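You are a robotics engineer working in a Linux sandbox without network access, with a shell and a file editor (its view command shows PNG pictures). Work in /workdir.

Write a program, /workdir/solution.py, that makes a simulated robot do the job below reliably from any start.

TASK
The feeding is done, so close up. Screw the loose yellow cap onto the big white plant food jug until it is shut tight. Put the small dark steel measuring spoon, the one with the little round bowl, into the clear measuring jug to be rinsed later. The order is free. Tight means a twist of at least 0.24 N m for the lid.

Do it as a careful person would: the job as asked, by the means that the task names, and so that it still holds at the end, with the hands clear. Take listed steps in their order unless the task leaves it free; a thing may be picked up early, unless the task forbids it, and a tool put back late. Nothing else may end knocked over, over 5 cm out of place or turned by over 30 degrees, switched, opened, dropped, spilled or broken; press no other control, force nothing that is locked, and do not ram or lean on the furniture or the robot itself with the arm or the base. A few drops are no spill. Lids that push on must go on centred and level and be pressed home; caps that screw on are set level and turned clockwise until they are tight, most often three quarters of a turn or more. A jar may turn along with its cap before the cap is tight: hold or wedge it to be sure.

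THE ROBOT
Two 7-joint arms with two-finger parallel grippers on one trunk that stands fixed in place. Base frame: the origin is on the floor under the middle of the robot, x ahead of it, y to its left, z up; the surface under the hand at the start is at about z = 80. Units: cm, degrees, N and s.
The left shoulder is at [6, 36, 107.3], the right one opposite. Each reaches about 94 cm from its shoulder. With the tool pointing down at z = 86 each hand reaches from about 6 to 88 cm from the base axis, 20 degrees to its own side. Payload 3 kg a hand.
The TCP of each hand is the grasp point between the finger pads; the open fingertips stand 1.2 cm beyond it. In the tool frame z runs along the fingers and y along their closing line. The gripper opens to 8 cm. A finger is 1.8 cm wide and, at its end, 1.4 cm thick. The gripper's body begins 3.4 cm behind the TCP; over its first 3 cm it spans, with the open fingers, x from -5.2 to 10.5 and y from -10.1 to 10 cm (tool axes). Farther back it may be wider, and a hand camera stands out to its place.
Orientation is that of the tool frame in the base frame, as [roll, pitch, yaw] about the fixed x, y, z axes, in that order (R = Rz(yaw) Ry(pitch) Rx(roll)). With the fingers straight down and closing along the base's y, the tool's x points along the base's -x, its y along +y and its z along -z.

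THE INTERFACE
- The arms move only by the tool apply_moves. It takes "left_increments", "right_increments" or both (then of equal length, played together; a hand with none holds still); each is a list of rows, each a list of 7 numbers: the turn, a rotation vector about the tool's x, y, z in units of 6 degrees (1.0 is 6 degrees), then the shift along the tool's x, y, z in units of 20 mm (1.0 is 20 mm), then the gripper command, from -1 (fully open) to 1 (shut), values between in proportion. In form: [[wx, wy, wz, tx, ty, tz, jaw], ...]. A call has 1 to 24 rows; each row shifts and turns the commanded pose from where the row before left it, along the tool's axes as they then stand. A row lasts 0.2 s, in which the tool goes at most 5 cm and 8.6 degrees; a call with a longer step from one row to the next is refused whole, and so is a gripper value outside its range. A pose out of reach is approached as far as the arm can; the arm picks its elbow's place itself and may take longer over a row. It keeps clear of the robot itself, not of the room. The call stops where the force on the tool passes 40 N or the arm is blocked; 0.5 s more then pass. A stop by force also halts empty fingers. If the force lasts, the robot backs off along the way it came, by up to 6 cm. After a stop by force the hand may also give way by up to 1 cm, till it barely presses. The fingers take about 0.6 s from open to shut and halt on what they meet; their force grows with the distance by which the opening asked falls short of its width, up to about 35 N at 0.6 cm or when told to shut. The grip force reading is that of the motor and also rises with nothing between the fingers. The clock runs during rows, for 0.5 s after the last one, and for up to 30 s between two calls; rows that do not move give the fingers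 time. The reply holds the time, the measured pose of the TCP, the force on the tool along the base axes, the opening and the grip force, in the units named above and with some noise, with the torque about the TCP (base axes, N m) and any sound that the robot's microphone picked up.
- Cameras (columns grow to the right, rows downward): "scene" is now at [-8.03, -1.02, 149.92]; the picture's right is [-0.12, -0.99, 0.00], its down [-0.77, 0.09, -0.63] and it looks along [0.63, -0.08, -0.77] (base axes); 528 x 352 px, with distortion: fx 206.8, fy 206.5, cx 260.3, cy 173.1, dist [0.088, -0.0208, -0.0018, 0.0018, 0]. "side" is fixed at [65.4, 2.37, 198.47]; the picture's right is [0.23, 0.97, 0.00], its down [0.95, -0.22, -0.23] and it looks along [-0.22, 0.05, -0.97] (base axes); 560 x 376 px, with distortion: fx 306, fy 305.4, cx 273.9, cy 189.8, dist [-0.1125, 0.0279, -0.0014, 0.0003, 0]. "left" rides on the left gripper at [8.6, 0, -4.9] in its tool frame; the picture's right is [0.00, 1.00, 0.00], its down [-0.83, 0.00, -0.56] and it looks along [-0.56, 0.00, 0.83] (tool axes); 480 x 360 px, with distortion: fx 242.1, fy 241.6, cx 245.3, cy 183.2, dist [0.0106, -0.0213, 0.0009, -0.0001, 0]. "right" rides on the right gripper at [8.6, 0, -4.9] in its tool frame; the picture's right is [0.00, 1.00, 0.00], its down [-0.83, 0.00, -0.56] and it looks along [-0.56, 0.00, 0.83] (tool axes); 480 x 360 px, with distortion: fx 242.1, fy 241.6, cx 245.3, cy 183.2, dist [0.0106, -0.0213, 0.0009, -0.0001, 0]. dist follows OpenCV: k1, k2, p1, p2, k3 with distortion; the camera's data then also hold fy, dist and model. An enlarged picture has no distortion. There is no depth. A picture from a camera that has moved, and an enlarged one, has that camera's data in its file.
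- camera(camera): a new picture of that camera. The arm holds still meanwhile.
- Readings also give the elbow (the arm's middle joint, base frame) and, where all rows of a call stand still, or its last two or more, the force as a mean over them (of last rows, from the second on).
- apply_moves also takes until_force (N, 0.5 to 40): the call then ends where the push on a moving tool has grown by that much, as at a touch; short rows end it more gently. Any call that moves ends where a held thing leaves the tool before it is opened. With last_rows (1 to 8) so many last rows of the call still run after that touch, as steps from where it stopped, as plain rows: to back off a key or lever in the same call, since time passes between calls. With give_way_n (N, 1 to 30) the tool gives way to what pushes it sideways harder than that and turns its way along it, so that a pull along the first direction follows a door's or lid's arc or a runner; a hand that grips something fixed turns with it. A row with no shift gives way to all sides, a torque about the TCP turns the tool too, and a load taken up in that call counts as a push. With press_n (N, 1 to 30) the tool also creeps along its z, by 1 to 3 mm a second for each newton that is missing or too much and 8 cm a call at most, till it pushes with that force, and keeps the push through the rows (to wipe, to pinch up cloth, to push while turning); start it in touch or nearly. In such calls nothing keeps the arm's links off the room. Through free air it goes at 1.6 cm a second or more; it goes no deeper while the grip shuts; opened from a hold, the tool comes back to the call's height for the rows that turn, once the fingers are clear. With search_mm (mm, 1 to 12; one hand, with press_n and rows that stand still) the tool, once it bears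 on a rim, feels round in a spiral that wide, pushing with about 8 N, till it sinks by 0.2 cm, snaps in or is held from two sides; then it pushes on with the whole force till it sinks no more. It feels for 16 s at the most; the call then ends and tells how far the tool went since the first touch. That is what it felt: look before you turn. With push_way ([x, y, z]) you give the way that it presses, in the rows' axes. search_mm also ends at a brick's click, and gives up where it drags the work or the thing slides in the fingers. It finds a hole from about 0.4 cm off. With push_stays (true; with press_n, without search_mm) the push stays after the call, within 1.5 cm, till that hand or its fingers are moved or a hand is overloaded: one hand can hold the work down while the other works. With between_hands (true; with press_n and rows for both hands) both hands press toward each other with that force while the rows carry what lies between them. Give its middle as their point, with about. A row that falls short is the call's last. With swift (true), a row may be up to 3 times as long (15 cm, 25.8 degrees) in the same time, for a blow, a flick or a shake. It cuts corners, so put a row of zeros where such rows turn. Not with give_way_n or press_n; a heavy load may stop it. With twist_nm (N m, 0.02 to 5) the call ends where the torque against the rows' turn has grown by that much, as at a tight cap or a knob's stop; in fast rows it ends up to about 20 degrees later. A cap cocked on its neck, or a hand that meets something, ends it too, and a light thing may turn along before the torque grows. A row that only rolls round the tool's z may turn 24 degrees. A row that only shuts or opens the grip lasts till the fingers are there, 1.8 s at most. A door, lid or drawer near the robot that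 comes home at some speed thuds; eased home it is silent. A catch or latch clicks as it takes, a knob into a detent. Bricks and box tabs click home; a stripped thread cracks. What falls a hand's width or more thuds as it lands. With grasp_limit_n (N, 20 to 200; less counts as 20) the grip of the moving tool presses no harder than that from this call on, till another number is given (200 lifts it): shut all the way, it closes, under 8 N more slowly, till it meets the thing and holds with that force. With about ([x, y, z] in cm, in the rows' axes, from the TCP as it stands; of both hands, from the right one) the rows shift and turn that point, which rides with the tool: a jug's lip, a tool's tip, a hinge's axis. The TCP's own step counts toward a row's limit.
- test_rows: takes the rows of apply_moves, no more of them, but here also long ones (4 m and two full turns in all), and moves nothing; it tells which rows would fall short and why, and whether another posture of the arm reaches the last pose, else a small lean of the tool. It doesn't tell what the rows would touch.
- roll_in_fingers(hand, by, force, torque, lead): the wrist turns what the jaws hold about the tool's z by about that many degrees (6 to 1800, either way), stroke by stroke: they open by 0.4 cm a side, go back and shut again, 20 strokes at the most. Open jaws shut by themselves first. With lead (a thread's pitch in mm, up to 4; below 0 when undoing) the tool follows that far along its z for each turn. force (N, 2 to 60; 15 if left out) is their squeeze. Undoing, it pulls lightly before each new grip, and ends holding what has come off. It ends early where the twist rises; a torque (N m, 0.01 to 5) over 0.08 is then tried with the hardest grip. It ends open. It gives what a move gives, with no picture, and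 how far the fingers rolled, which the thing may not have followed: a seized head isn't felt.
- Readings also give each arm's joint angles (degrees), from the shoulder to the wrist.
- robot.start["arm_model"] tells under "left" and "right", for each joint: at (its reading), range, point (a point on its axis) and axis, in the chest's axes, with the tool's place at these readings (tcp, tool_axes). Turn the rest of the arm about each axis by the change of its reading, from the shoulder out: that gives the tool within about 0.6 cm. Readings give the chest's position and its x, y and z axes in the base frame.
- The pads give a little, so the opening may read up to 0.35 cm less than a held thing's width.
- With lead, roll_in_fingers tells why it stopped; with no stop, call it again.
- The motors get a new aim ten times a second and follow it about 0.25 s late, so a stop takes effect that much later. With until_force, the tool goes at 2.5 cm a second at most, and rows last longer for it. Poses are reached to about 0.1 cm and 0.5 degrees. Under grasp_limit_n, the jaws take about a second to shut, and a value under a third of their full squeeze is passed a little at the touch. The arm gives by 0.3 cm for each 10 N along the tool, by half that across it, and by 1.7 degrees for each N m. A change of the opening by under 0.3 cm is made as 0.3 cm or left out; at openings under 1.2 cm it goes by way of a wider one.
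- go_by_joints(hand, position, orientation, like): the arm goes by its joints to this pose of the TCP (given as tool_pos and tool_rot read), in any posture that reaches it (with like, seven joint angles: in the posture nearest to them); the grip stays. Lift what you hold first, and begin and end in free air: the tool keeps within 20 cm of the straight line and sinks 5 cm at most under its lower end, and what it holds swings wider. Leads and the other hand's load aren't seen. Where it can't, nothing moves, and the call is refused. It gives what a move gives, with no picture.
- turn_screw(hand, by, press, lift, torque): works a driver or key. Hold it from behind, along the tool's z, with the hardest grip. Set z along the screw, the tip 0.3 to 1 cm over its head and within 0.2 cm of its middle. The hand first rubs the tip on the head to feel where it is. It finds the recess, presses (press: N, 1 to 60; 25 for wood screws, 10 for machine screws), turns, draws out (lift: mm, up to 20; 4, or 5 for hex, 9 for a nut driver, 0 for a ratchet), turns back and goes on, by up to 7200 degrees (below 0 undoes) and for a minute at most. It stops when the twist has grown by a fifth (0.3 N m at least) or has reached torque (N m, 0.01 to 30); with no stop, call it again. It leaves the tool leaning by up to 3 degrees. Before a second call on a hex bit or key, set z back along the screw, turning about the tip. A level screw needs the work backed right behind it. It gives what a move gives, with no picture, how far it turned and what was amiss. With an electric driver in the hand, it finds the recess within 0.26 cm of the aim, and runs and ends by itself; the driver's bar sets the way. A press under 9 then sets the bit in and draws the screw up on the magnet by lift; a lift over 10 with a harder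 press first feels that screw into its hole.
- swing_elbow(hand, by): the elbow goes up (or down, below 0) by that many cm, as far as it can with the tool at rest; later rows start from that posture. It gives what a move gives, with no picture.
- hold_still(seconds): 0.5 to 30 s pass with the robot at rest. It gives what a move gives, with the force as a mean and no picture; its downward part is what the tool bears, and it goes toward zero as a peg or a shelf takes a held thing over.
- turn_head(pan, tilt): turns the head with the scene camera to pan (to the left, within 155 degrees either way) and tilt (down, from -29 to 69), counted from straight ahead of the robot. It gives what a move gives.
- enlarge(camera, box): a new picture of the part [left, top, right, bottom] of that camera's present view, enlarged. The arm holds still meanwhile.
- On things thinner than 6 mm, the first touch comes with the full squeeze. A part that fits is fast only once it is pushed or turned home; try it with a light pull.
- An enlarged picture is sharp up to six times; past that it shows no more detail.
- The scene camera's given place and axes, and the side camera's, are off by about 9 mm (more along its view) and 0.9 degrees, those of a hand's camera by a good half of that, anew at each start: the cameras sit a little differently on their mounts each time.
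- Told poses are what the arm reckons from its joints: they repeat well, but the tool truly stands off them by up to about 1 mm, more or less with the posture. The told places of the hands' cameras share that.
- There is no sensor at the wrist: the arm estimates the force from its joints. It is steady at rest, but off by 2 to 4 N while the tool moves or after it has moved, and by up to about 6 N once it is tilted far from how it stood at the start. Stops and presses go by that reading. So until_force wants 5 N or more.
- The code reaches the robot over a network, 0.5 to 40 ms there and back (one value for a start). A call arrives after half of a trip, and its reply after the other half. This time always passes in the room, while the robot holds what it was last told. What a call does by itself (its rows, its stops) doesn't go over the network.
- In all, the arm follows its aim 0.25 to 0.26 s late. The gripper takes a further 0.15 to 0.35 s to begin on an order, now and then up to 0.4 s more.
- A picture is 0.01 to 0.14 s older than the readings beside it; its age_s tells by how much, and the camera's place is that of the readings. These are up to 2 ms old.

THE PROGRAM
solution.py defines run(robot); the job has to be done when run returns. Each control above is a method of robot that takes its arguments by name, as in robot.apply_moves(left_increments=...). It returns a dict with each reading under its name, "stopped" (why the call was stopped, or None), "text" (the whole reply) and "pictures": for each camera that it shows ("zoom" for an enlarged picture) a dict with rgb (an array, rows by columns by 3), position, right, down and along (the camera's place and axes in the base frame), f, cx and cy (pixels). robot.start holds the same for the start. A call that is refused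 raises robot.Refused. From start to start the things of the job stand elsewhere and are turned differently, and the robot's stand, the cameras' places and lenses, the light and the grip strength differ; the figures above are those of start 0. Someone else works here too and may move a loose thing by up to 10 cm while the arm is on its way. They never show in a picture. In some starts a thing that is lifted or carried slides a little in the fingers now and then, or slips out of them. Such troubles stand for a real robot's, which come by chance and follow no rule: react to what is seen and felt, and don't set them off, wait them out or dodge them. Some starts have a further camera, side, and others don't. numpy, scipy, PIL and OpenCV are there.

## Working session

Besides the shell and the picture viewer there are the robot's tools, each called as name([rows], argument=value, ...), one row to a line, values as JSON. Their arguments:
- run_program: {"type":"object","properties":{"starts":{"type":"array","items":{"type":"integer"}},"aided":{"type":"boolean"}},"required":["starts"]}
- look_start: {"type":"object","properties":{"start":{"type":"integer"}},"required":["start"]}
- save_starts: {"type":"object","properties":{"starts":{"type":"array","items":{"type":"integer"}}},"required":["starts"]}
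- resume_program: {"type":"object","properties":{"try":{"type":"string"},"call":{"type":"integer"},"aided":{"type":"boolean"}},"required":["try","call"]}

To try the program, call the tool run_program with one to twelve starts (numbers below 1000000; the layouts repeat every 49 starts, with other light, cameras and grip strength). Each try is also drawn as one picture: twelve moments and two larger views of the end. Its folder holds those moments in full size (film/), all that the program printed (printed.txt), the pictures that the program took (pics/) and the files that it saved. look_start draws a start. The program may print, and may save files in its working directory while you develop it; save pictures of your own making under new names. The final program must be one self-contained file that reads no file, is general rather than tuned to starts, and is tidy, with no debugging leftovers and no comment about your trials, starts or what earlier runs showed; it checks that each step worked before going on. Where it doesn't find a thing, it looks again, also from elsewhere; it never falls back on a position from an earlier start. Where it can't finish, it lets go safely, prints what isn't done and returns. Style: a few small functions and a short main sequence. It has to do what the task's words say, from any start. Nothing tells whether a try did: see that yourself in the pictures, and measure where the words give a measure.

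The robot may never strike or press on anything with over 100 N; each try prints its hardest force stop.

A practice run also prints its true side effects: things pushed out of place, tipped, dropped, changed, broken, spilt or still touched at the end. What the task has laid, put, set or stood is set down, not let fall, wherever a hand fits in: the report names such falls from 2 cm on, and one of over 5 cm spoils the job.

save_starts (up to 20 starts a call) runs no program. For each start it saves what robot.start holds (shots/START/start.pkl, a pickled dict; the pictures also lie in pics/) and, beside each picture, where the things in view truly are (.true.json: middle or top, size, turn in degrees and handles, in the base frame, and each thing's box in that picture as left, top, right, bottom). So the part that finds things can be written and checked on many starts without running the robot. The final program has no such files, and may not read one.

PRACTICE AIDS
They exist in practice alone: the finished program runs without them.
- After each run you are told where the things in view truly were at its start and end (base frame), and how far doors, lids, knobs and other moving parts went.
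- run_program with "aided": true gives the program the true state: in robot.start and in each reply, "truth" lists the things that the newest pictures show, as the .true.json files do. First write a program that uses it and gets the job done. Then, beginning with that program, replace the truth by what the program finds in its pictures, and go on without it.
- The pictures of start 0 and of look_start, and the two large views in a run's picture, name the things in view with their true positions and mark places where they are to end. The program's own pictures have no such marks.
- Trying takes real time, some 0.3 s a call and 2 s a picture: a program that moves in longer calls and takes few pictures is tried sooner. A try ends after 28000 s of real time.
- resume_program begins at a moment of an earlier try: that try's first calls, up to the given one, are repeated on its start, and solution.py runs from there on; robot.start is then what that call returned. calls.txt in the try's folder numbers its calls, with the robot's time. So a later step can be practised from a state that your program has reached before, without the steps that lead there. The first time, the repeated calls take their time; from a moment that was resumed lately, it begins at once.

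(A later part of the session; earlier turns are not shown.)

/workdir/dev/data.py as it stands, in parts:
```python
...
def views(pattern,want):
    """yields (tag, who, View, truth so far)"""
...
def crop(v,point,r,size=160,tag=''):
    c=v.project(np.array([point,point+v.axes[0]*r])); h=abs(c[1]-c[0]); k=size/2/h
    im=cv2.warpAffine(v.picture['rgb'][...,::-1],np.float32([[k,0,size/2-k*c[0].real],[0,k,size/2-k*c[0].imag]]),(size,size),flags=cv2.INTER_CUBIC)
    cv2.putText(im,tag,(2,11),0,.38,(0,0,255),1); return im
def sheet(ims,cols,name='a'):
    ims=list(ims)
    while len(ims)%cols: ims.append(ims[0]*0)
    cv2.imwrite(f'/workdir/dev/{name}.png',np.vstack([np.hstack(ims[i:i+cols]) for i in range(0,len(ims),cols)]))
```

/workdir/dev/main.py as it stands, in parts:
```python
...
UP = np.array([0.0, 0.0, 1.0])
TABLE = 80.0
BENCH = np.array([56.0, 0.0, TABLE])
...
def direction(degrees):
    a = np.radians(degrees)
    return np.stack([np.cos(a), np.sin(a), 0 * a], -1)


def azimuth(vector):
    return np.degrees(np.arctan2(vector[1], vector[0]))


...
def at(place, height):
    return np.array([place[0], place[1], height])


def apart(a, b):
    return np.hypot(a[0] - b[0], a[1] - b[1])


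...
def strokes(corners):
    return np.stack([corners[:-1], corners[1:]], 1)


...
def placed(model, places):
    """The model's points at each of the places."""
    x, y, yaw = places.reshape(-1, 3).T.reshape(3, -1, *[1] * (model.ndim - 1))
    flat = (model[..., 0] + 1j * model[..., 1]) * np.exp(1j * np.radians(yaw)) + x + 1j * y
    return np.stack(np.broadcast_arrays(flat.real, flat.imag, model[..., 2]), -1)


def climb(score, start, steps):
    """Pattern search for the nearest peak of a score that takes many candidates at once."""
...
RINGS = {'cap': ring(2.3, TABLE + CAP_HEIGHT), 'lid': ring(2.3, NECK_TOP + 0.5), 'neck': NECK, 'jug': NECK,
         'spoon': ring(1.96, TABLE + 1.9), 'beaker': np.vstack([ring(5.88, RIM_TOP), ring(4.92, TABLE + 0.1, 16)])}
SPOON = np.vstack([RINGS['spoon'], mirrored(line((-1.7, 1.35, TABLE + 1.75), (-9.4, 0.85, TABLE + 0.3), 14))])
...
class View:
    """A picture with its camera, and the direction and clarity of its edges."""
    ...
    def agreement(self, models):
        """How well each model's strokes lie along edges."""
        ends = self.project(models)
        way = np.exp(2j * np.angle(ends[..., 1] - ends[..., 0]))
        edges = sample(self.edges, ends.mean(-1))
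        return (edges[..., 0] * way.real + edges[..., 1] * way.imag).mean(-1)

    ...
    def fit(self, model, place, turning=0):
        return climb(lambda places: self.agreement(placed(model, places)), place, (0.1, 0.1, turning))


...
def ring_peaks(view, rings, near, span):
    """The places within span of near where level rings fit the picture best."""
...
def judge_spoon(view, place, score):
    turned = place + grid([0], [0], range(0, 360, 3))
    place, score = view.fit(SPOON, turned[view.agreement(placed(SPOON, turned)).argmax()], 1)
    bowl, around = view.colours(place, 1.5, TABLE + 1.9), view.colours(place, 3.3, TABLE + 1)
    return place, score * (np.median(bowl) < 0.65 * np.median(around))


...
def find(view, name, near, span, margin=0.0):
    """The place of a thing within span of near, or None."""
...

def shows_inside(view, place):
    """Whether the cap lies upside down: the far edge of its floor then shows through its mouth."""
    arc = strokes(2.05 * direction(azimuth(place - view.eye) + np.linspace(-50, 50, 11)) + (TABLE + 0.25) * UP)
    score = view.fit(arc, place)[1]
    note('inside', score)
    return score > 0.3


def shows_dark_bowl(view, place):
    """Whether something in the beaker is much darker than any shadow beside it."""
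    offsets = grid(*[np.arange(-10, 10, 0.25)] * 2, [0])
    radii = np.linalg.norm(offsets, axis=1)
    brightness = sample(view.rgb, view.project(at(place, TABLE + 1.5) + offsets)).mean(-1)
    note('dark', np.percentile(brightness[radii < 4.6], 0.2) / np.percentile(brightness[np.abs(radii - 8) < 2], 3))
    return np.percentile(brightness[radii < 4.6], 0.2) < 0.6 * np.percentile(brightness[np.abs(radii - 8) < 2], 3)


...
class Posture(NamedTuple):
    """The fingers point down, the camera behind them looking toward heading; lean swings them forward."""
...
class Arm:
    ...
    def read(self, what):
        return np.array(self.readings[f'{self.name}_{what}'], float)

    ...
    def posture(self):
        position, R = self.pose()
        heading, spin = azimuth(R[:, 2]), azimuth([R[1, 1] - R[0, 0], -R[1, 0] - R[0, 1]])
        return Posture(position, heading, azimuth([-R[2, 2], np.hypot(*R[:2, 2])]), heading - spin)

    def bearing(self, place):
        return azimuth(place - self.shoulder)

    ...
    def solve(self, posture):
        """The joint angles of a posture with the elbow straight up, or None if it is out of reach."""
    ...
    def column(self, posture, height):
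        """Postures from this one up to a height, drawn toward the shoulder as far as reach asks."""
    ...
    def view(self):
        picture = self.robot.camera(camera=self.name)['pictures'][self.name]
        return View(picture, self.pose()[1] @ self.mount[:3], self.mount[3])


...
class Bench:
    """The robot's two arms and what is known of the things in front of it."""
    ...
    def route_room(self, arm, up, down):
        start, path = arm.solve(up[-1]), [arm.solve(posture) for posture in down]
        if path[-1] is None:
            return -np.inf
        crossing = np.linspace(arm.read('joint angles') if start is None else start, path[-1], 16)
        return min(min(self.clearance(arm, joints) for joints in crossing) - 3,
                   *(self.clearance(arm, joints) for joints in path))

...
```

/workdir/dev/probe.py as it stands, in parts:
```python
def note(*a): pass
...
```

```bash
cd /workdir && for s in 101 106 112; do echo == $s; grep -n -m1 -B14 -A3 TROUBLE runs/029_start$s/notes.txt | cut -c1-230; done; cat dev/world.py dev/t25.py
```

```text
== 101
44-    inside 0.05
45-29 apply_moves slide<touch t=46.9 left [39.53, 15.01, 81.63] [179.9, -0.1, -136.9] w=8.0 F=[1.7, -0.5, 0.6] T=[0.12, -0.01, 0.27]  
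46-30 apply_moves grip<take t=48.9 left [39.53, 15.01, 81.63] [179.9, -0.1, -136.9] w=4.71 F=[1.7, -0.4, 0.7] T=[0.14, 0.0, 0.3]  
47-    choose left [ 40.  10. 119.] 90.00 -90.00 0.00 room 5.90
48-31 apply_moves slide<move t=51.2 left [39.51, 15.03, 106.02] [179.9, -0.2, -136.9] w=4.71 F=[0.4, -0.9, -1.1] T=[0.04, -0.02, -0.02]  
49-    TRUTH lid [39.8, 15.3, 105.5] yaw -90.0 tilt 0
50-32 go_by_joints go<cross<hand_over t=54.2 left [39.96, 9.96, 119.03] [-7.9, -90.0, 97.9] w=4.71 F=[-1.5, 0.7, -3.0] T=[-0.33, 0.07, 0.25]  
51-    TRUTH lid [40.0, 9.4, 118.7] yaw 0.0 tilt 90
52-33 go_by_joints go<cross<hand_over t=57.6 right [40.03, -0.0, 119.0] [90.0, 0.2, 180.0] w=8.0 F=[-1.7, -1.7, -0.5] T=[0.0, 0.12, -0.26]  
53-34 apply_moves slide<move t=60.1 right [39.98, 9.01, 119.02] [90.1, -0.3, -179.9] w=8.0 F=[-0.5, -2.3, -1.2] T=[0.25, -0.07, -0.26]  
54-35 apply_moves grip<take<hand_over t=62.9 right [40.01, 8.97, 118.92] [90.3, -0.4, -179.9] w=4.75 F=[-0.9, -2.5, -1.9] T=[0.08, -0.13, -0.22]  
55-36 apply_moves grip<hand_over t=65.0 left [39.98, 9.93, 119.42] [-16.7, -89.8, 106.6] w=8.0 F=[-1.9, 1.1, -3.0] T=[-0.52, 0.11, 0.46]  
56-37 apply_moves slide<move t=66.2 left [39.95, 19.03, 118.94] [-18.1, -89.8, 108.2] w=8.0 F=[-0.6, 0.5, -2.2] T=[-0.3, 0.3, 0.29]  
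57-38 apply_moves grip<let_go t=67.8 right [39.97, 8.98, 118.98] [90.2, -0.4, -179.9] w=4.75 F=[-0.8, -2.7, -0.8] T=[-0.05, 0.01, -0.23]  
58:    TROUBLE there is no room for the arm
59-39 apply_moves grip<let_go t=68.8 right [39.97, 8.98, 118.97] [90.2, -0.4, -179.9] w=4.75 F=[-0.6, -2.9, -0.8] T=[-0.07, -0.01, -0.2]  
60-    TROUBLE there is no room for the arm
61-40 apply_moves grip<let_go t=69.8 right [39.97, 8.98, 118.97] [90.2, -0.4, -179.9] w=4.75 F=[-0.7, -2.7, -0.9] T=[-0.04, 0.02, -0.2]  
== 106
45-29 apply_moves grip<take t=49.2 left [45.29, -14.96, 81.57] [-180.0, 19.9, 82.4] w=4.7 F=[0.0, 0.1, 0.0] T=[0.26, -0.3, 0.15]  
46-    TRUTH lid [45.3, -15.1, 81.1] yaw -90.0 tilt 0
47-    choose left [ 40. -10. 119.] 90.00 -70.00 0.00 room 4.43
48-30 apply_moves slide<move t=51.6 left [45.37, -14.82, 105.92] [-180.0, 19.9, 82.5] w=4.7 F=[-0.3, -0.1, -1.1] T=[0.06, -0.25, -0.05]  
49-    TRUTH lid [45.3, -14.9, 105.5] yaw -90.0 tilt 0
50-31 go_by_joints go<cross<hand_over t=56.7 left [39.97, -10.05, 118.96] [-179.5, -69.8, -90.5] w=4.7 F=[-2.5, -0.3, 1.3] T=[0.45, -0.43, 0.15]  
51-    TRUTH lid [39.9, -10.5, 118.9] yaw 177.0 tilt 90
52-32 go_by_joints go<cross<hand_over t=59.7 right [40.09, -19.93, 124.02] [90.3, -0.1, -179.9] w=8.0 F=[-2.8, 2.1, -2.0] T=[0.4, -0.13, -0.32]  
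53-33 apply_moves slide<move t=60.8 right [39.96, -20.0, 118.94] [89.7, -0.1, -179.9] w=8.0 F=[-1.7, 3.4, -0.5] T=[0.11, -0.12, -0.15]  
54-34 apply_moves slide<move t=63.4 right [40.02, -10.98, 119.0] [89.8, 0.4, 179.7] w=8.0 F=[-2.5, 2.8, -3.8] T=[0.52, -0.03, -0.32]  
55-35 apply_moves grip<take<hand_over t=65.4 right [40.02, -10.99, 118.92] [89.8, 0.4, 179.7] w=4.73 F=[-2.6, 3.1, -4.1] T=[0.54, 0.03, -0.22]  
56-36 apply_moves grip<hand_over t=67.0 left [39.99, -10.04, 118.98] [-179.5, -69.8, -90.5] w=8.0 F=[-0.7, -0.6, 0.6] T=[0.39, -0.25, -0.06]  
57-37 apply_moves slide<move t=68.4 left [39.99, -1.56, 122.04] [-179.5, -69.8, -90.5] w=8.0 F=[-1.1, -0.6, 0.2] T=[0.34, -0.34, 0.0]  
58-38 apply_moves grip<let_go t=69.4 right [40.02, -11.0, 118.94] [89.8, 0.4, 179.6] w=4.73 F=[-3.4, 4.0, -3.7] T=[0.43, 0.06, -0.42]  
59:    TROUBLE there is no room for the arm
60-39 apply_moves grip<let_go t=70.4 right [40.02, -11.0, 118.94] [89.8, 0.4, 179.6] w=4.73 F=[-3.3, 4.0, -3.7] T=[0.43, 0.06, -0.41]  
61-    TROUBLE there is no room for the arm
62-40 apply_moves grip<let_go t=71.4 right [40.02, -11.0, 118.94] [89.8, 0.4, 179.6] w=4.73 F=[-3.3, 4.1, -3.6] T=[0.43, 0.05, -0.4]  
== 112
44-28 apply_moves grip<take t=43.9 left [40.11, 9.6, 81.51] [179.9, -10.1, 97.3] w=4.71 F=[0.4, -1.0, -0.5] T=[0.13, 0.14, -0.13]  
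45-    choose left [ 48.  10. 119.] -90.00 80.00 0.00 room 7.59
46-29 apply_moves slide<move t=46.3 left [40.09, 9.72, 106.14] [179.9, -10.1, 97.3] w=4.71 F=[0.5, -0.6, 0.2] T=[0.15, 0.1, -0.05]  
47-    TRUTH lid [40.0, 10.1, 105.7] yaw -90.0 tilt 0
48-30 go_by_joints go<cross<hand_over t=49.3 left [48.01, 9.98, 119.02] [-178.9, 80.1, 91.2] w=4.71 F=[1.5, -4.3, -4.2] T=[-0.68, -0.11, -0.16]  
49-    TRUTH lid [48.0, 9.6, 118.6] yaw 178.0 tilt 90
50-31 go_by_joints go<cross<hand_over t=52.7 right [47.97, 0.07, 119.0] [90.0, 0.0, -179.8] w=8.01 F=[4.0, 0.2, -1.3] T=[0.06, -0.09, 0.45]  
51-32 apply_moves slide<move t=55.0 right [48.07, 8.95, 119.01] [90.1, 0.0, 179.9] w=8.01 F=[3.1, -0.5, -0.8] T=[-0.04, 0.0, 0.37]  
52-33 apply_moves grip<take<hand_over t=57.8 right [48.12, 8.92, 118.94] [90.3, 0.0, 179.8] w=4.66 F=[4.1, 0.5, -5.0] T=[-0.14, -0.06, 0.19]  
53-    TRUTH lid [48.0, 9.6, 118.9] yaw 177.0 tilt 90
54-34 apply_moves grip<hand_over t=60.1 left [48.02, 9.96, 119.52] [-180.0, 80.1, 90.0] w=8.01 F=[1.8, -2.8, -3.6] T=[-0.55, -0.03, -0.13]  
55-    TRUTH lid [48.0, 9.6, 119.1] yaw 179.0 tilt 90
56-35 apply_moves slide<move t=61.2 left [47.97, 18.85, 120.54] [179.9, 80.1, 90.0] w=8.01 F=[0.8, -4.2, -4.3] T=[-0.64, -0.16, -0.04]  
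57-36 apply_moves grip<let_go t=62.9 right [48.09, 8.91, 119.02] [90.1, -0.1, 179.8] w=4.66 F=[3.6, -0.4, -2.1] T=[0.15, 0.02, 0.45]  
58:    TROUBLE there is no room for the arm
59-37 apply_moves grip<let_go t=63.9 right [48.09, 8.91, 119.01] [90.1, -0.1, 179.8] w=4.66 F=[3.7, -0.2, -2.0] T=[0.15, 0.02, 0.45]  
60-    TROUBLE there is no room for the arm
61-38 apply_moves grip<let_go t=64.9 right [48.09, 8.91, 119.01] [90.1, -0.1, 179.8] w=4.66 F=[3.7, -0.2, -2.1] T=[0.15, 0.02, 0.45]  
import json,glob,numpy as np
from scipy.spatial.transform import Rotation as Rot
def truth(s):
    th={}
    for f in glob.glob(f'shots/{s}/pics/*.true.json'):
        for t in json.load(open(f))['things']: th[t['name']]=t
    j=np.array(th['plant food jug']['centre'][:2]); m=np.array(th['measuring jug']['centre'][:2])
    return dict(jug=j,jyaw=th['plant food jug']['yaw'],meas=m+[0,1.5],cap=m+[-17.1,-11.5],spoon=m+[18.9,-15.9],shift=m-[62.1,26.5])
def box(P,c,half,R,r=0):
    q=np.abs((P-c)@R)-(np.array(half)-r); return np.linalg.norm(np.maximum(q,0),axis=1)+np.minimum(q.max(1),0)-r
def cyl(P,c,r,top):
    q=np.c_[np.linalg.norm(P[:,:2]-c,axis=1)-r,P[:,2]-top]; return np.linalg.norm(np.maximum(q,0),axis=1)+np.minimum(q.max(1),0)
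def Rz(a): return Rot.from_euler('z',a,degrees=True).as_matrix()
def clear(B,t):
    P=B[:,:3]; sh=np.r_[t['shift'],0]
    d=dict(jug=np.minimum(box(P,np.r_[t['jug'],88],[8.5,5.9,16.5],Rz(t['jyaw']),2),cyl(P,t['jug'],2.4,108)),
      meas=np.minimum(cyl(P,t['meas'],6.3,94.7),box(P,np.r_[t['meas']-[0,7],86],[1,3.2,7.7],np.eye(3))),
      pouch=box(P,np.array([75.9,-2.2,85.4])+sh+5*np.array([.857*.68,-.515*.68,.73]),[7.6,2.6,10],Rot.from_euler('xz',[-43,-121],degrees=True).as_matrix(),1),
      bag=cyl(P,np.array([42.9,63.6])+sh[:2],19,104.6), table=P[:,2]-80)
    return {k:round(float((v-B[:,3]).min()),1) for k,v in d.items()}
import sys,time,pickle,types; sys.path.insert(0,'dev')
import main; from main import *; import world
np.set_printoptions(precision=1,suppress=True,linewidth=200)
last=[None]
def note(*a): last[0]=a
main.note=note
d=pickle.load(open('shots/0/start.pkl','rb')); b=Bench(types.SimpleNamespace(start=d))
a=b.arms[0]
for p in [Posture(np.zeros(3),30,0,0),Posture(np.zeros(3),-130,-48,0),Posture(np.zeros(3),90,-90,90)]:
    a.readings['left_tool_rot']=Rotation.from_matrix(p.axes).as_euler('xyz',degrees=True); q=a.posture(); print(q[1:],np.abs(q.axes-p.axes).max())
def W(a,*ps):
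    ws=[world.clear(np.c_[a.balls(a.solve(p))],t) for p in ps]; return f'p{min(w["pouch"] for w in ws)} b{min(w["bag"] for w in ws)}'
for s in (0,4,8,18,40,41,46,48):
    t=world.truth(s); b.places={'jug':np.r_[t['jug'],t['jyaw']],'beaker':np.r_[t['meas'],270],'cap':np.r_[t['cap'],0],'spoon':np.r_[t['spoon']+4.1*direction(-25)[:2],-25]}
    out=f'{s}'; t0=time.time()
    try:
        a,p,l=choose(spoon_grasps(b),b.room,1.5); out+=f' {a.name[0]} l{p.lean} o{apart(p.position,b.places["spoon"]):.0f} r{last[0][-1]:.1f} {W(a,*a.column(p,95))}'
        a,p,l=choose(spoon_releases(b,a,p.lean),b.room,3); out+=f' | h{p.heading:.0f} r{last[0][-1]:.1f} {W(a,p.moved(-4*UP),l)}'
    except Trouble: out+=' NONE'
    try:
        a,p,l=choose(cap_grasps(b),b.room,3); out+=f' || {a.name[0]} h{p.heading:.0f} l{p.lean} r{last[0][-1]:.1f} {W(a,*a.column(p,95))}'
        a.source=p
        _,q=choose(neck_postures(b,[a],p.lean),b.room,2); out+=f' | h{q.heading:.0f} r{last[0][-1]:.1f}'
        a2,q=choose(neck_postures(b,b.by_distance(b.places['jug']),0),b.room,2); out+=f' | {a2.name[0]} h{q.heading-a2.bearing(q.position):.0f}'
        k=b.other(a); _,o,tk=choose(meetings(a,k),lambda _,o,tk:min(b.room(a,o),b.room(k,tk,tk.backed(9))),4); out+=f' || {o.position[:2]} l{o.lean} r{tk.roll} {last[0][-1]:.1f} {W(a,o)} {W(k,tk)}'
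    except Trouble: out+=' NONE'
    print(out,round(time.time()-t0,1))
```

```bash
cd /workdir && cat > dev/t30.py <<'E'
import sys,time,pickle,types; sys.path.insert(0,'dev')
import main; from main import *; import world
np.set_printoptions(precision=1,suppress=True,linewidth=200)
main.note=lambda *a:None
for s,L,Rr,src in [(101,([39.95,19.03,118.94],[-18.1,-89.8,108.2]),([39.97,8.98,118.98],[90.2,-.4,-179.9]),[39.5,15,81.6]),
   (112,([47.97,18.85,120.54],[179.9,80.1,90]),([48.09,8.91,119.02],[90.1,-.1,179.8]),[40.1,9.6,81.6]),
   (106,([39.99,-1.56,122.04],[-179.5,-69.8,-90.5]),([40.02,-11,118.94],[89.8,.4,179.6]),[45.3,-15,81.6])]:
    st,Lg=pickle.load(open(f'runs/029_start{s}/log.pkl','rb'))
    b=Bench(types.SimpleNamespace(start=st))
    T={t['name']:t for t in st['truth']}
    for x in Lg: T.update({t['name']:t for t in x[4] or []})
    j=T['plant food jug']; m=T['measuring jug']
    b.places={'jug':np.r_[j['centre'][:2],j['yaw']],'beaker':np.r_[np.array(m['centre'][:2])-1.5*direction(m['yaw'])[:2],m['yaw']]}
    print(s,b.places)
    for a,(p,r) in zip(b.arms,(L,Rr)):
        b.readings[a.name+'_tool_pos']=p; b.readings[a.name+'_tool_rot']=r
        q=a.posture(); print(a.name,q,a.solve(q))
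        for goal in (a.rest,Posture(np.array(src)+2*UP,a.bearing(np.array(src)))):
          for h in TABLE+np.array([26,32,38,44,50]):
            up,down=a.column(q,h),a.column(goal,h)
            print('   ',h,a.solve(up[-1]),a.solve(down[-1]),b.route_room(a,up,down))
E
python3 dev/t30.py
```

```text
101 {'jug': array([ 27. ,  -0.5, 169. ]), 'beaker': array([ 57.1,  28. , -90. ])}
left Posture(position=array([ 40. ,  19. , 118.9]), heading=np.float64(-89.90010308059755), lean=np.float64(90.19010310906313), roll=np.float64(-179.93786448606474)) [ -7.  -31.5  -0.8 155.7  85.5  96.2  55.6]
    106.0 [ -7.  -31.5  -0.8 155.7  85.5  96.2  55.6] [-20.1 -21.4   0.3  97.1  -7.8 123.  -23.1] 17.852551512048123
    112.0 [ -7.  -31.5  -0.8 155.7  85.5  96.2  55.6] [-20.1 -21.4   0.3  97.1  -7.8 123.  -23.1] 17.852551512048123
    118.0 [ -7.  -31.5  -0.8 155.7  85.5  96.2  55.6] [-20.1 -21.4   0.3  97.1  -7.8 123.  -23.1] 17.852551512048123
    124.0 [ -6.9 -35.6  -1.  152.3  86.2  96.7  63. ] [-20.1 -21.4   0.3  97.1  -7.8 123.  -23.1] 20.894542880440923
    130.0 [ -6.9 -38.4  -1.  147.1  87.2  97.1  71.2] [-20.1 -21.4   0.3  97.1  -7.8 123.  -23.1] 25.016073866471892
    106.0 [ -7.  -31.5  -0.8 155.7  85.5  96.2  55.6] [ 32.1 -26.1   0.  146.9   0.   59.1  -0. ] 1.703332862033724
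    112.0 [ -7.  -31.5  -0.8 155.7  85.5  96.2  55.6] [ 32.1 -28.9   0.  140.2   0.   68.7  -0. ] 1.703332862033724
    118.0 [ -7.  -31.5  -0.8 155.7  85.5  96.2  55.6] [ 32.1 -29.8   0.  132.1   0.   77.7  -0. ] 1.703332862033724
    124.0 [ -6.9 -35.6  -1.  152.3  86.2  96.7  63. ] [ 32.1 -29.    0.  122.7   0.   86.3  -0. ] 1.703332862033724
    130.0 [ -6.9 -38.4  -1.  147.1  87.2  97.1  71.2] [ 32.1 -26.7   0.  111.9   0.   94.8  -0. ] 1.703332862033724
right Posture(position=array([ 40.,   9., 119.]), heading=np.float64(90.10139625773031), lean=np.float64(89.8000048738787), roll=np.float64(90.40000243687255)) [ 41.7 -14.   -0.3 138.5 116.3  56.9 -42. ]
    106.0 [ 41.7 -14.   -0.3 138.5 116.3  56.9 -42. ] [-20.1 -21.4   0.3  97.1  -7.8 123.  -23.1] 2.8145938744724184
    112.0 [ 41.7 -14.   -0.3 138.5 116.3  56.9 -42. ] [-20.1 -21.4   0.3  97.1  -7.8 123.  -23.1] 2.8145938744724184
    118.0 [ 41.7 -14.   -0.3 138.5 116.3  56.9 -42. ] [-20.1 -21.4   0.3  97.1  -7.8 123.  -23.1] 2.8145938744724184
    124.0 [ 40.9 -17.4   1.1 135.5 112.8  54.  -35. ] [-20.1 -21.4   0.3  97.1  -7.8 123.  -23.1] 7.125004324589376
    130.0 [ 40.5 -20.2   1.9 130.8 108.1  51.1 -26.3] [-20.1 -21.4   0.3  97.1  -7.8 123.  -23.1] 12.479216263115848
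    106.0 [ 41.7 -14.   -0.3 138.5 116.3  56.9 -42. ] [ 56.7  11.2  -0.  105.7   0.   63.1  -0. ] -0.6871689649761539
    112.0 [ 41.7 -14.   -0.3 138.5 116.3  56.9 -42. ] [56.7  9.2 -0.  99.5  0.  71.3 -0. ] -0.6871689649761539
    118.0 [ 41.7 -14.   -0.3 138.5 116.3  56.9 -42. ] [56.7  8.8 -0.  91.3  0.  80.  -0. ] -0.6871689649761539
    124.0 [ 40.9 -17.4   1.1 135.5 112.8  54.  -35. ] [56.7 10.2 -0.  80.6  0.  89.3 -0. ] -0.6871689649761539
    130.0 [ 40.5 -20.2   1.9 130.8 108.1  51.1 -26.3] [ 56.7  14.4  -0.   65.5   0.  100.1  -0. ] -0.6871689649761539
112 {'jug': array([ 36.2,  -9.3, 111. ]), 'beaker': array([ 57.1,  23. , -90. ])}
left Posture(position=array([ 48. ,  18.9, 120.5]), heading=np.float64(-89.8984884273734), lean=np.float64(80.10001523043164), roll=np.float64(0.017452784488938278)) [  -4.2  -20.3    0.1  139.4   79.4   88.7 -119.3]
    106.0 [  -4.2  -20.3    0.1  139.4   79.4   88.7 -119.3] [-20.1 -21.4   0.3  97.1  -7.8 123.  -23. ] 13.494303761553013
    112.0 [  -4.2  -20.3    0.1  139.4   79.4   88.7 -119.3] [-20.1 -21.4   0.3  97.1  -7.8 123.  -23. ] 13.494303761553013
    118.0 [  -4.2  -20.3    0.1  139.4   79.4   88.7 -119.3] [-20.1 -21.4   0.3  97.1  -7.8 123.  -23. ] 13.494303761553013
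    124.0 [  -4.4  -22.2    0.   136.8   79.2   89.7 -114.9] [-20.1 -21.4   0.3  97.1  -7.8 123.  -23. ] 16.90419572550582
    130.0 [  -4.6  -24.3   -0.1  131.3   79.2   91.4 -107.5] [-20.1 -21.4   0.3  97.1  -7.8 123.  -23. ] 22.847240244323384
    106.0 [  -4.2  -20.3    0.1  139.4   79.4   88.7 -119.3] [ 37.8 -19.3  -0.  141.   -0.   58.3   0. ] 0.8564586678329018
    112.0 [  -4.2  -20.3    0.1  139.4   79.4   88.7 -119.3] [ 37.8 -22.2  -0.  134.6  -0.   67.7   0. ] 0.8559096187467974
    118.0 [  -4.2  -20.3    0.1  139.4   79.4   88.7 -119.3] [ 37.8 -23.3  -0.  126.7  -0.   76.6   0. ] 0.8646926509753659
    124.0 [  -4.4  -22.2    0.   136.8   79.2   89.7 -114.9] [ 37.8 -22.8  -0.  117.5  -0.   85.3   0. ] 0.8646926509753659
    130.0 [  -4.6  -24.3   -0.1  131.3   79.2   91.4 -107.5] [ 37.8 -20.6  -0.  106.6  -0.   94.    0. ] 0.8646926509753659
right Posture(position=array([ 48.1,   8.9, 119. ]), heading=np.float64(89.80017453301382), lean=np.float64(89.90000015230883), roll=np.float64(90.1000001523086)) [ 50.7  -3.6 -15.8 127.5 110.7  61.  -39.6]
    106.0 [ 50.7  -3.6 -15.8 127.5 110.7  61.  -39.6] [-20.1 -21.4   0.3  97.1  -7.9 123.  -23.1] 6.177856374489515
    112.0 [ 50.7  -3.6 -15.8 127.5 110.7  61.  -39.6] [-20.1 -21.4   0.3  97.1  -7.9 123.  -23.1] 6.177856374489515
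    118.0 [ 50.7  -3.6 -15.8 127.5 110.7  61.  -39.6] [-20.1 -21.4   0.3  97.1  -7.9 123.  -23.1] 6.177856374489515
    124.0 [ 41.7  -6.7  -6.4 124.7 107.9  58.7 -33.2] [-20.1 -21.4   0.3  97.1  -7.9 123.  -23.1] 8.639460033860392
    130.0 [ 39.   -9.4  -3.3 120.3 104.   56.5 -25.2] [-20.1 -21.4   0.3  97.1  -7.9 123.  -23.1] 12.968129707010796
    106.0 [ 50.7  -3.6 -15.8 127.5 110.7  61.  -39.6] [ 53.3   4.2  -0.1 114.9   0.   60.9  -0. ] -1.224079652787876
    112.0 [ 50.7  -3.6 -15.8 127.5 110.7  61.  -39.6] [ 53.3   1.9  -0.1 108.8  -0.   69.3  -0. ] -1.224079652787876
    118.0 [ 50.7  -3.6 -15.8 127.5 110.7  61.  -39.6] [ 53.3   1.1  -0.1 101.   -0.   77.8  -0. ] -1.224079652787876
    124.0 [ 41.7  -6.7  -6.4 124.7 107.9  58.7 -33.2] [53.3  2.  -0.1 91.2 -0.  86.8 -0. ] -1.224079652787876
    130.0 [ 39.   -9.4  -3.3 120.3 104.   56.5 -25.2] [53.3  5.  -0.1 78.4  0.  96.7 -0. ] -1.224079652787876
106 {'jug': array([  50.1,  -25.9, -174. ]), 'beaker': array([ 62.1,  -2. , -90. ])}
left Posture(position=array([ 40. ,  -1.6, 122. ]), heading=np.float64(-89.96723281929023), lean=np.float64(69.80080268799955), roll=np.float64(-179.81603878693764)) [ 32.3 -26.6   3.5 140.3  84.3  51.   75. ]
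    106.0 [ 32.3 -26.6   3.5 140.3  84.3  51.   75. ] [-20.1 -21.4   0.3  97.1  -7.8 123.  -23.1] 22.72503558299139
    112.0 [ 32.3 -26.6   3.5 140.3  84.3  51.   75. ] [-20.1 -21.4   0.3  97.1  -7.8 123.  -23.1] 22.72503558299139
    118.0 [ 32.3 -26.6   3.5 140.3  84.3  51.   75. ] [-20.1 -21.4   0.3  97.1  -7.8 123.  -23.1] 22.72503558299139
    124.0 [ 32.  -27.5   3.5 138.8  82.3  51.6  78.1] [-20.1 -21.4   0.3  97.1  -7.8 123.  -23.1] 23.856237210724192
    130.0 [ 31.5 -29.1   3.3 133.1  76.8  53.6  86.9] [-20.1 -21.4   0.3  97.1  -7.8 123.  -23.1] 27.775691914660356
    106.0 [ 32.3 -26.6   3.5 140.3  84.3  51.   75. ] [52.4 17.2  0.  97.2 -0.  65.6  0. ] -0.02894713358414691
    112.0 [ 32.3 -26.6   3.5 140.3  84.3  51.   75. ] [52.3 15.5  0.  90.7 -0.  73.8  0. ] -0.025256848037805035
    118.0 [ 32.3 -26.6   3.5 140.3  84.3  51.   75. ] [52.3 15.6  0.  81.9 -0.  82.5  0. ] -0.025256848037805035
    124.0 [ 32.  -27.5   3.5 138.8  82.3  51.6  78.1] [52.3 17.9  0.  69.7 -0.  92.4  0. ] -0.025256848037805035
    130.0 [ 31.5 -29.1   3.3 133.1  76.8  53.6  86.9] [ 52.3  22.3   0.1  53.6  -0.  104.    0. ] -0.025256848037805035
right Posture(position=array([ 40. , -11. , 118.9]), heading=np.float64(89.6013962577303), lean=np.float64(90.1999951261213), roll=np.float64(89.59999756312745)) [  8.1 -31.5   1.  155.6  95.8  82.7 -34.9]
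    106.0 [  8.1 -31.5   1.  155.6  95.8  82.7 -34.9] [-20.1 -21.4   0.3  97.1  -7.9 123.  -23.1] 2.2582956708651327
    112.0 [  8.1 -31.5   1.  155.6  95.8  82.7 -34.9] [-20.1 -21.4   0.3  97.1  -7.9 123.  -23.1] 2.2582956708651327
    118.0 [  8.1 -31.5   1.  155.6  95.8  82.7 -34.9] [-20.1 -21.4   0.3  97.1  -7.9 123.  -23.1] 2.2582956708651327
    124.0 [  8.  -35.5   1.1 152.2  95.   82.  -27.4] [-20.1 -21.4   0.3  97.1  -7.9 123.  -23.1] 6.388607110535752
    130.0 [  8.  -38.3   1.2 146.9  93.9  81.5 -19.2] [-20.1 -21.4   0.3  97.1  -7.9 123.  -23.1] 11.268778628674372
    106.0 [  8.1 -31.5   1.  155.6  95.8  82.7 -34.9] [ 28.1 -16.8  -0.  138.6  -0.   58.2   0. ] -4.508487011404215
    112.0 [  8.1 -31.5   1.  155.6  95.8  82.7 -34.9] [ 28.1 -19.6  -0.  132.2  -0.   67.4   0. ] -4.508487011404215
    118.0 [  8.1 -31.5   1.  155.6  95.8  82.7 -34.9] [ 28.1 -20.8  -0.  124.4  -0.   76.3   0. ] -4.508487011404215
    124.0 [  8.  -35.5   1.1 152.2  95.   82.  -27.4] [ 28.1 -20.3  -0.  115.2  -0.   85.    0. ] -4.508487011404215
    130.0 [  8.  -38.3   1.2 146.9  93.9  81.5 -19.2] [ 28.1 -18.1  -0.  104.3  -0.   93.8   0. ] -4.508487011404215
```

```bash
cd /workdir/dev && cat > t31.py <<'E'
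from data import *
ims=[];D=[]
for pat in ('02[3-9]_*',):
  for tag,who,v,T in views(pat,lambda who,h:'approach' in who and h in('left','right')):
    t=T['lid']
    if t['centre'][2]>82: continue
    c=np.r_[t['centre'][:2],0]
    if np.linalg.norm(v.eye-at(c,81))>22: continue
    p=find(v,'cap',c,2)
    if p is None: print('none',tag,t['tilt']); continue
    arc = strokes(2.05 * direction(azimuth(p - v.eye) + np.linspace(-50, 50, 11)) + (TABLE + 0.25) * UP)
    s=v.fit(arc,p)[1]
    D.append((tag,t['tilt'],v.picture,v.eye,v.axes,p))
    ims.append((t['tilt']>90,s,crop(v,at(p,81.5),4,130,f'{tag} {s:.2f}')))
pickle.dump(D,open('/tmp/capd.pkl','wb'))
ims.sort(key=lambda a:(-a[0],-a[1] if not a[0] else a[1]))
print(sum(a[0] for a in ims),len(ims))
sheet([a[2] for a in ims[:60]],10)
E
python3 t31.py
```

```text
none 024/64:74 0
10 47
```

View /workdir/dev/a.png

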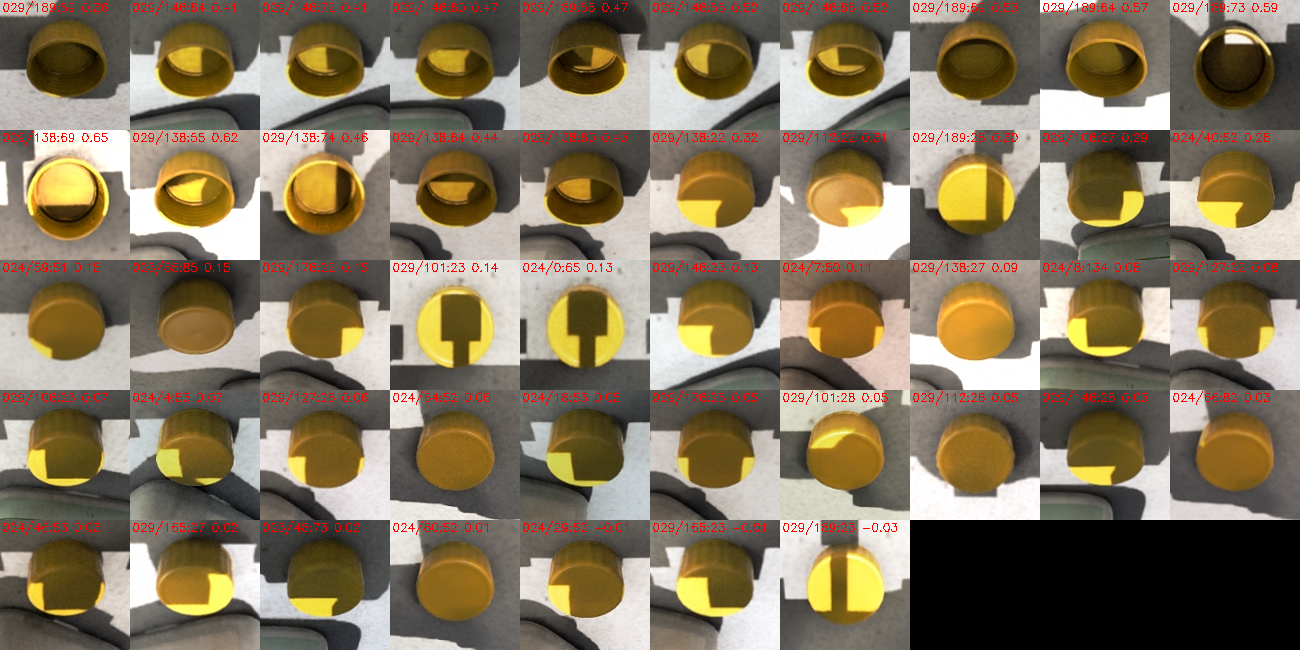

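```bash
cd /workdir/dev && cat > t32.py <<'E'
from data import *
D=pickle.load(open('/tmp/capd.pkl','rb'))
V=[]
for tag,tilt,pic,eye,axes,p in D:
    v=View(pic); v.eye=eye; v.axes=axes
    up=tilt>90 or (tag.startswith('029/138') and int(tag.split(':')[1])>50)
    V.append((tag,up,v,p))
# older pictures
import json
def test(name,f):
    s=np.array([f(v,p) for _,_,v,p in V]); u=np.array([x[1] for x in V])
    print(name,'upturned',np.sort(s[u])[:4],'upright',np.sort(s[~u])[::-1][:4])
for r in (1.7,1.85,2.05):
  for span in (45,60,75):
    for n in (3,4):
      def f(v,p):
        arc=strokes(r*direction(azimuth(p-v.eye)+np.linspace(-span,span,n*5+1))+(TABLE+.25)*UP).reshape(n,5,2,3)
        return climb(lambda pl:v.agreement(placed(arc,pl)).min(1),p,(.1,.1,0))[1]
      test(f'{r} {span} {n}',f)
E
python3 t32.py
```

```text
1.7 45 3 upturned [0.12 0.13 0.18 0.18] upright [0.3  0.12 0.1  0.1 ]
1.7 45 4 upturned [0.04 0.09 0.14 0.15] upright [0.11 0.09 0.07 0.07]
1.7 60 3 upturned [0.07 0.12 0.13 0.14] upright [0.11 0.1  0.08 0.07]
1.7 60 4 upturned [-0.01  0.1   0.11  0.12] upright [0.15 0.13 0.09 0.07]
1.7 75 3 upturned [0.04 0.08 0.11 0.12] upright [0.12 0.09 0.08 0.08]
1.7 75 4 upturned [0.1  0.11 0.13 0.13] upright [0.12 0.09 0.06 0.06]
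1.85 45 3 upturned [0.11 0.17 0.18 0.23] upright [0.29 0.12 0.12 0.09]
1.85 45 4 upturned [0.06 0.07 0.1  0.16] upright [0.12 0.11 0.1  0.08]
1.85 60 3 upturned [0.09 0.15 0.18 0.22] upright [0.16 0.11 0.1  0.08]
1.85 60 4 upturned [0.1  0.1  0.15 0.19] upright [0.1  0.06 0.06 0.05]
1.85 75 3 upturned [0.11 0.12 0.15 0.16] upright [0.08 0.06 0.06 0.06]
1.85 75 4 upturned [0.03 0.1  0.1  0.13] upright [0.04 0.04 0.04 0.04]
2.05 45 3 upturned [0.24 0.27 0.28 0.29] upright [0.25 0.12 0.1  0.1 ]
2.05 45 4 upturned [0.16 0.21 0.22 0.34] upright [0.21 0.1  0.1  0.08]
2.05 60 3 upturned [0.2  0.21 0.26 0.26] upright [0.19 0.13 0.1  0.08]
2.05 60 4 upturned [0.13 0.19 0.22 0.22] upright [0.13 0.1  0.09 0.07]
2.05 75 3 upturned [0.25 0.27 0.27 0.27] upright [0.12 0.1  0.08 0.08]
2.05 75 4 upturned [0.2  0.23 0.25 0.26] upright [0.09 0.07 0.06 0.05]
```

```bash
cd /workdir/dev && sed -i '/^for r in/,$d' t32.py && cat >> t32.py <<'E'
for r in (2.0,2.1,2.2):
  for h in (0.1,.25,.45):
   for span,n in ((75,3),(90,3),(90,4),(90,2)):
      def f(v,p):
        arc=strokes(r*direction(azimuth(p-v.eye)+np.linspace(-span,span,n*6+1))+(TABLE+h)*UP).reshape(n,6,2,3)
        def sc(pl):
            a=v.agreement(placed(arc,pl)); return (a.min(1)+a.mean(1))/2
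        return climb(sc,p,(.1,.1,0))[1]
      test(f'{r} {h} {span} {n}',f)
E
python3 t32.py
```

```text
2.0 0.1 75 3 upturned [0.18 0.18 0.21 0.22] upright [0.12 0.1  0.08 0.08]
2.0 0.1 90 3 upturned [0.09 0.14 0.18 0.19] upright [0.15 0.1  0.1  0.09]
2.0 0.1 90 4 upturned [0.08 0.12 0.13 0.15] upright [0.09 0.07 0.06 0.06]
2.0 0.1 90 2 upturned [0.13 0.15 0.18 0.2 ] upright [0.16 0.14 0.12 0.1 ]
2.0 0.25 75 3 upturned [0.22 0.22 0.23 0.25] upright [0.13 0.11 0.1  0.09]
2.0 0.25 90 3 upturned [0.22 0.22 0.22 0.23] upright [0.17 0.09 0.07 0.07]
2.0 0.25 90 4 upturned [0.12 0.12 0.15 0.16] upright [0.12 0.1  0.07 0.07]
2.0 0.25 90 2 upturned [0.14 0.18 0.18 0.19] upright [0.17 0.16 0.13 0.11]
2.0 0.45 75 3 upturned [0.25 0.31 0.33 0.33] upright [0.18 0.17 0.16 0.13]
2.0 0.45 90 3 upturned [0.19 0.24 0.25 0.25] upright [0.14 0.12 0.09 0.08]
2.0 0.45 90 4 upturned [0.19 0.2  0.21 0.22] upright [0.12 0.08 0.06 0.06]
2.0 0.45 90 2 upturned [0.25 0.27 0.27 0.29] upright [0.21 0.16 0.14 0.09]
2.1 0.1 75 3 upturned [0.19 0.23 0.25 0.25] upright [0.13 0.11 0.08 0.07]
2.1 0.1 90 3 upturned [0.16 0.17 0.19 0.19] upright [0.12 0.1  0.09 0.09]
2.1 0.1 90 4 upturned [0.14 0.15 0.16 0.16] upright [0.12 0.12 0.1  0.08]
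2.1 0.1 90 2 upturned [0.15 0.19 0.2  0.24] upright [0.16 0.11 0.11 0.1 ]
2.1 0.25 75 3 upturned [0.25 0.26 0.3  0.34] upright [0.13 0.08 0.08 0.07]
2.1 0.25 90 3 upturned [0.16 0.17 0.18 0.21] upright [0.12 0.09 0.09 0.08]
2.1 0.25 90 4 upturned [0.16 0.19 0.2  0.21] upright [0.12 0.12 0.12 0.07]
2.1 0.25 90 2 upturned [0.22 0.23 0.28 0.31] upright [0.15 0.12 0.11 0.09]
2.1 0.45 75 3 upturned [0.26 0.3  0.33 0.34] upright [0.21 0.16 0.16 0.15]
2.1 0.45 90 3 upturned [0.18 0.2  0.21 0.22] upright [0.16 0.13 0.11 0.11]
2.1 0.45 90 4 upturned [0.17 0.17 0.19 0.19] upright [0.15 0.14 0.14 0.12]
2.1 0.45 90 2 upturned [0.21 0.27 0.28 0.29] upright [0.22 0.2  0.15 0.12]
2.2 0.1 75 3 upturned [0.18 0.2  0.22 0.24] upright [0.12 0.1  0.09 0.09]
2.2 0.1 90 3 upturned [0.13 0.19 0.22 0.22] upright [0.19 0.09 0.09 0.09]
2.2 0.1 90 4 upturned [0.14 0.16 0.17 0.18] upright [0.2  0.1  0.09 0.09]
2.2 0.1 90 2 upturned [0.2  0.22 0.22 0.24] upright [0.1  0.09 0.08 0.08]
2.2 0.25 75 3 upturned [0.25 0.27 0.27 0.28] upright [0.21 0.16 0.12 0.12]
2.2 0.25 90 3 upturned [0.19 0.2  0.2  0.24] upright [0.21 0.14 0.09 0.09]
2.2 0.25 90 4 upturned [0.17 0.17 0.17 0.18] upright [0.22 0.12 0.11 0.09]
2.2 0.25 90 2 upturned [0.21 0.26 0.28 0.29] upright [0.24 0.11 0.11 0.08]
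2.2 0.45 75 3 upturned [0.16 0.2  0.29 0.29] upright [0.16 0.15 0.13 0.13]
2.2 0.45 90 3 upturned [0.14 0.18 0.22 0.25] upright [0.22 0.16 0.14 0.1 ]
2.2 0.45 90 4 upturned [0.15 0.2  0.21 0.23] upright [0.24 0.14 0.12 0.09]
2.2 0.45 90 2 upturned [0.17 0.21 0.23 0.26] upright [0.26 0.23 0.2  0.17]
```

```bash
cd /workdir/dev && python3 - <<'E'
s=open('main.py').read()
old=s[s.index('def shows_inside'):s.index('def shows_dark_bowl')]
new='''def shows_inside(view, place):
    """Whether the cap lies upside down: the whole far edge of its floor then shows through its mouth."""
    arc = strokes(2.05 * direction(azimuth(place - view.eye) + np.linspace(-75, 75, 16)) + (TABLE + 0.3) * UP)
    thirds = arc.reshape(3, -1, 2, 3)
    note('inside', climb(lambda places: view.agreement(placed(thirds, places)).min(1), place, (0.1, 0.1, 0))[1])
    return climb(lambda places: view.agreement(placed(thirds, places)).min(1), place, (0.1, 0.1, 0))[1] > 0.19


'''
open('main.py','w').write(s.replace(old,new))
E
sed -i '/^for r in/,$d' t32.py && cat >> t32.py <<'E'
out=[]; main.note=lambda *a: out.append(a[1])
def f(v,p): shows_inside(v,p); return out[-1]
test('new',f)
E
python3 t32.py
cat > t33.py <<'E'
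from data import *
from multiprocessing import Pool
def work(x):
    tag,who,v,T=x
    t=T['measuring spoon']; c=np.r_[np.array(t['centre'][:2])+4.1*direction(t['yaw'])[:2],t['yaw']]
    out=[]
    for p in ring_peaks(v,RINGS['spoon'],BENCH,48):
        p,s=v.fit(RINGS['spoon'],p); p,s=judge_spoon(v,p,s)
        if s<.2: continue
        parts=[v.agreement(placed(m,p))[0] for m in (SPOON[:24],SPOON[24:38],SPOON[38:])]
        ok=t['centre'][2]<82 and apart(p,c)<4 and abs((p[2]-c[2]+180)%360-180)<12
        out.append((tag,who.split('<')[0],ok,apart(p,c),p,s,parts,crop(v,at(p,81.5)-4*direction(p[2]),9,110),v.picture,v.eye,v.axes))
    return out
X=list(views('02[2-4]_*',lambda who,h:True))+list(views('029_*',lambda who,h:'head_view' in who))
print(len(X))
with Pool(os.cpu_count()) as P: R=sum(P.map(work,X),[])
pickle.dump(R,open('/tmp/sp.pkl','wb'))
E
nproc; time python3 t33.py
```

```text
new upturned [0.25 0.27 0.27 0.27] upright [0.12 0.1  0.08 0.07]
2
458
real	1m29.739s
user	2m30.239s
sys	0m8.432s
```

```bash
cd /workdir/dev && cat > t34.py <<'E'
from data import *
R=pickle.load(open('/tmp/sp.pkl','rb'))
print(len(R),sum(r[2] for r in R))
for head in (True,False):
    S=[r for r in R if (r[1]=='head_view')==head]
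    good=sorted([r for r in S if r[2]],key=lambda r:r[5]); bad=sorted([r for r in S if not r[2] and r[3]>1.5],key=lambda r:-r[5])
    print('head' if head else 'hand',len(good),len(bad))
    for r in good[:8]+[None]+bad[:10]:
        print('--' if r is None else f'{r[0]} {r[2]} d{r[3]:.1f} {r[4]} {r[5]:.2f} {np.array(r[6])}')
    ims=[]
    for r in good[:10]+bad[:20]:
        im=r[7].copy(); cv2.putText(im,f'{r[0]} {r[5]:.2f}',(1,10),0,.35,(0,160,0) if r[2] else (0,0,255),1); ims.append(im)
    if head: A=ims+[ims[0]*0]*(30-len(ims))
    else: sheet(A+ims,10)
E
python3 t34.py
```

```text
1526 203
head 116 576
029/189:17 True d2.7 [ 91.97   2.38 336.75] 0.45 [0.46 0.7  0.17]
029/189:50 True d2.7 [ 91.97   2.38 336.75] 0.45 [0.47 0.7  0.17]
024/7:5 True d2.1 [ 81.22  10.27 336.5 ] 0.45 [0.48 0.7  0.16]
029/189:5 True d2.7 [ 91.96   2.37 336.88] 0.45 [0.47 0.7  0.18]
024/40:5 True d2.3 [ 81.72   5.01 335.62] 0.45 [0.48 0.7  0.15]
029/189:11 True d2.7 [ 91.96   2.37 336.88] 0.45 [0.47 0.7  0.18]
029/101:17 True d0.5 [ 80.01   9.31 336.38] 0.45 [0.47 0.69 0.19]
024/7:11 True d2.0 [ 81.21  10.27 336.5 ] 0.45 [0.48 0.7  0.17]
--
029/106:11 False d4.1 [ 81.06 -19.22 335.12] 0.54 [0.48 0.67 0.51]
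029/106:17 False d4.1 [ 81.06 -19.22 335.12] 0.54 [0.48 0.67 0.51]
029/106:5 False d4.1 [ 81.06 -19.22 335.12] 0.54 [0.49 0.67 0.48]
029/106:4 False d4.0 [ 81.18 -19.19 334.25] 0.52 [0.42 0.62 0.59]
029/106:10 False d4.0 [ 81.2  -19.19 334.5 ] 0.51 [0.42 0.62 0.58]
029/106:16 False d4.1 [ 81.15 -19.18 334.25] 0.51 [0.42 0.61 0.58]
024/46:4 False d5.1 [ 89.81 -11.13 337.  ] 0.49 [0.42 0.66 0.44]
024/46:10 False d5.1 [ 89.8  -11.13 337.  ] 0.49 [0.42 0.66 0.44]
024/46:16 False d5.1 [ 89.81 -11.13 337.  ] 0.49 [0.42 0.66 0.43]
029/127:4 False d4.5 [ 80.37  -0.16 336.  ] 0.48 [0.38 0.59 0.55]
hand 87 630
024/29:23 True d2.5 [ 82.45  -0.14 335.5 ] 0.23 [0.22 0.36 0.13]
023/48:45 True d1.9 [ 83.04 -20.31 334.  ] 0.23 [0.23 0.23 0.25]
024/4:22 True d2.3 [ 77.61 -15.12 333.75] 0.23 [0.15 0.25 0.36]
024/0:22 True d2.3 [ 82.61   9.72 333.88] 0.24 [0.19 0.27 0.31]
024/46:22 True d2.3 [ 82.55 -10.26 333.38] 0.27 [0.21 0.23 0.41]
024/46:22 True d2.4 [ 82.53 -10.27 333.25] 0.27 [0.22 0.23 0.4 ]
024/64:22 True d2.4 [ 82.54   9.87 333.38] 0.27 [0.22 0.34 0.31]
024/40:22 True d2.2 [ 77.74   4.79 333.88] 0.28 [0.21 0.41 0.28]
--
024/4:38 False d30.8 [ 79.02 -22.68 183.12] 0.46 [0.27 0.61 0.65]
024/64:22 False d6.6 [ 83.92   2.33 178.5 ] 0.46 [0.26 0.65 0.63]
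024/18:53 False d22.5 [ 63.89 -20.66 167.75] 0.46 [0.42 0.51 0.48]
024/18:13 False d7.9 [ 80.33 -23.98 181.88] 0.46 [0.26 0.63 0.62]
024/4:13 False d6.5 [ 79.03 -22.63 183.12] 0.45 [0.27 0.6  0.63]
024/8:22 False d7.1 [ 84.15 -28.19 178.88] 0.45 [0.23 0.65 0.63]
024/0:22 False d6.8 [ 83.99   2.15 178.12] 0.45 [0.25 0.62 0.62]
024/4:22 False d6.5 [ 78.82 -22.61 180.12] 0.45 [0.22 0.65 0.64]
024/66:51 False d6.8 [ 78.93  -7.76 176.75] 0.44 [0.24 0.65 0.58]
024/29:23 False d6.6 [ 84.    -7.66 178.38] 0.44 [0.21 0.66 0.61]
```

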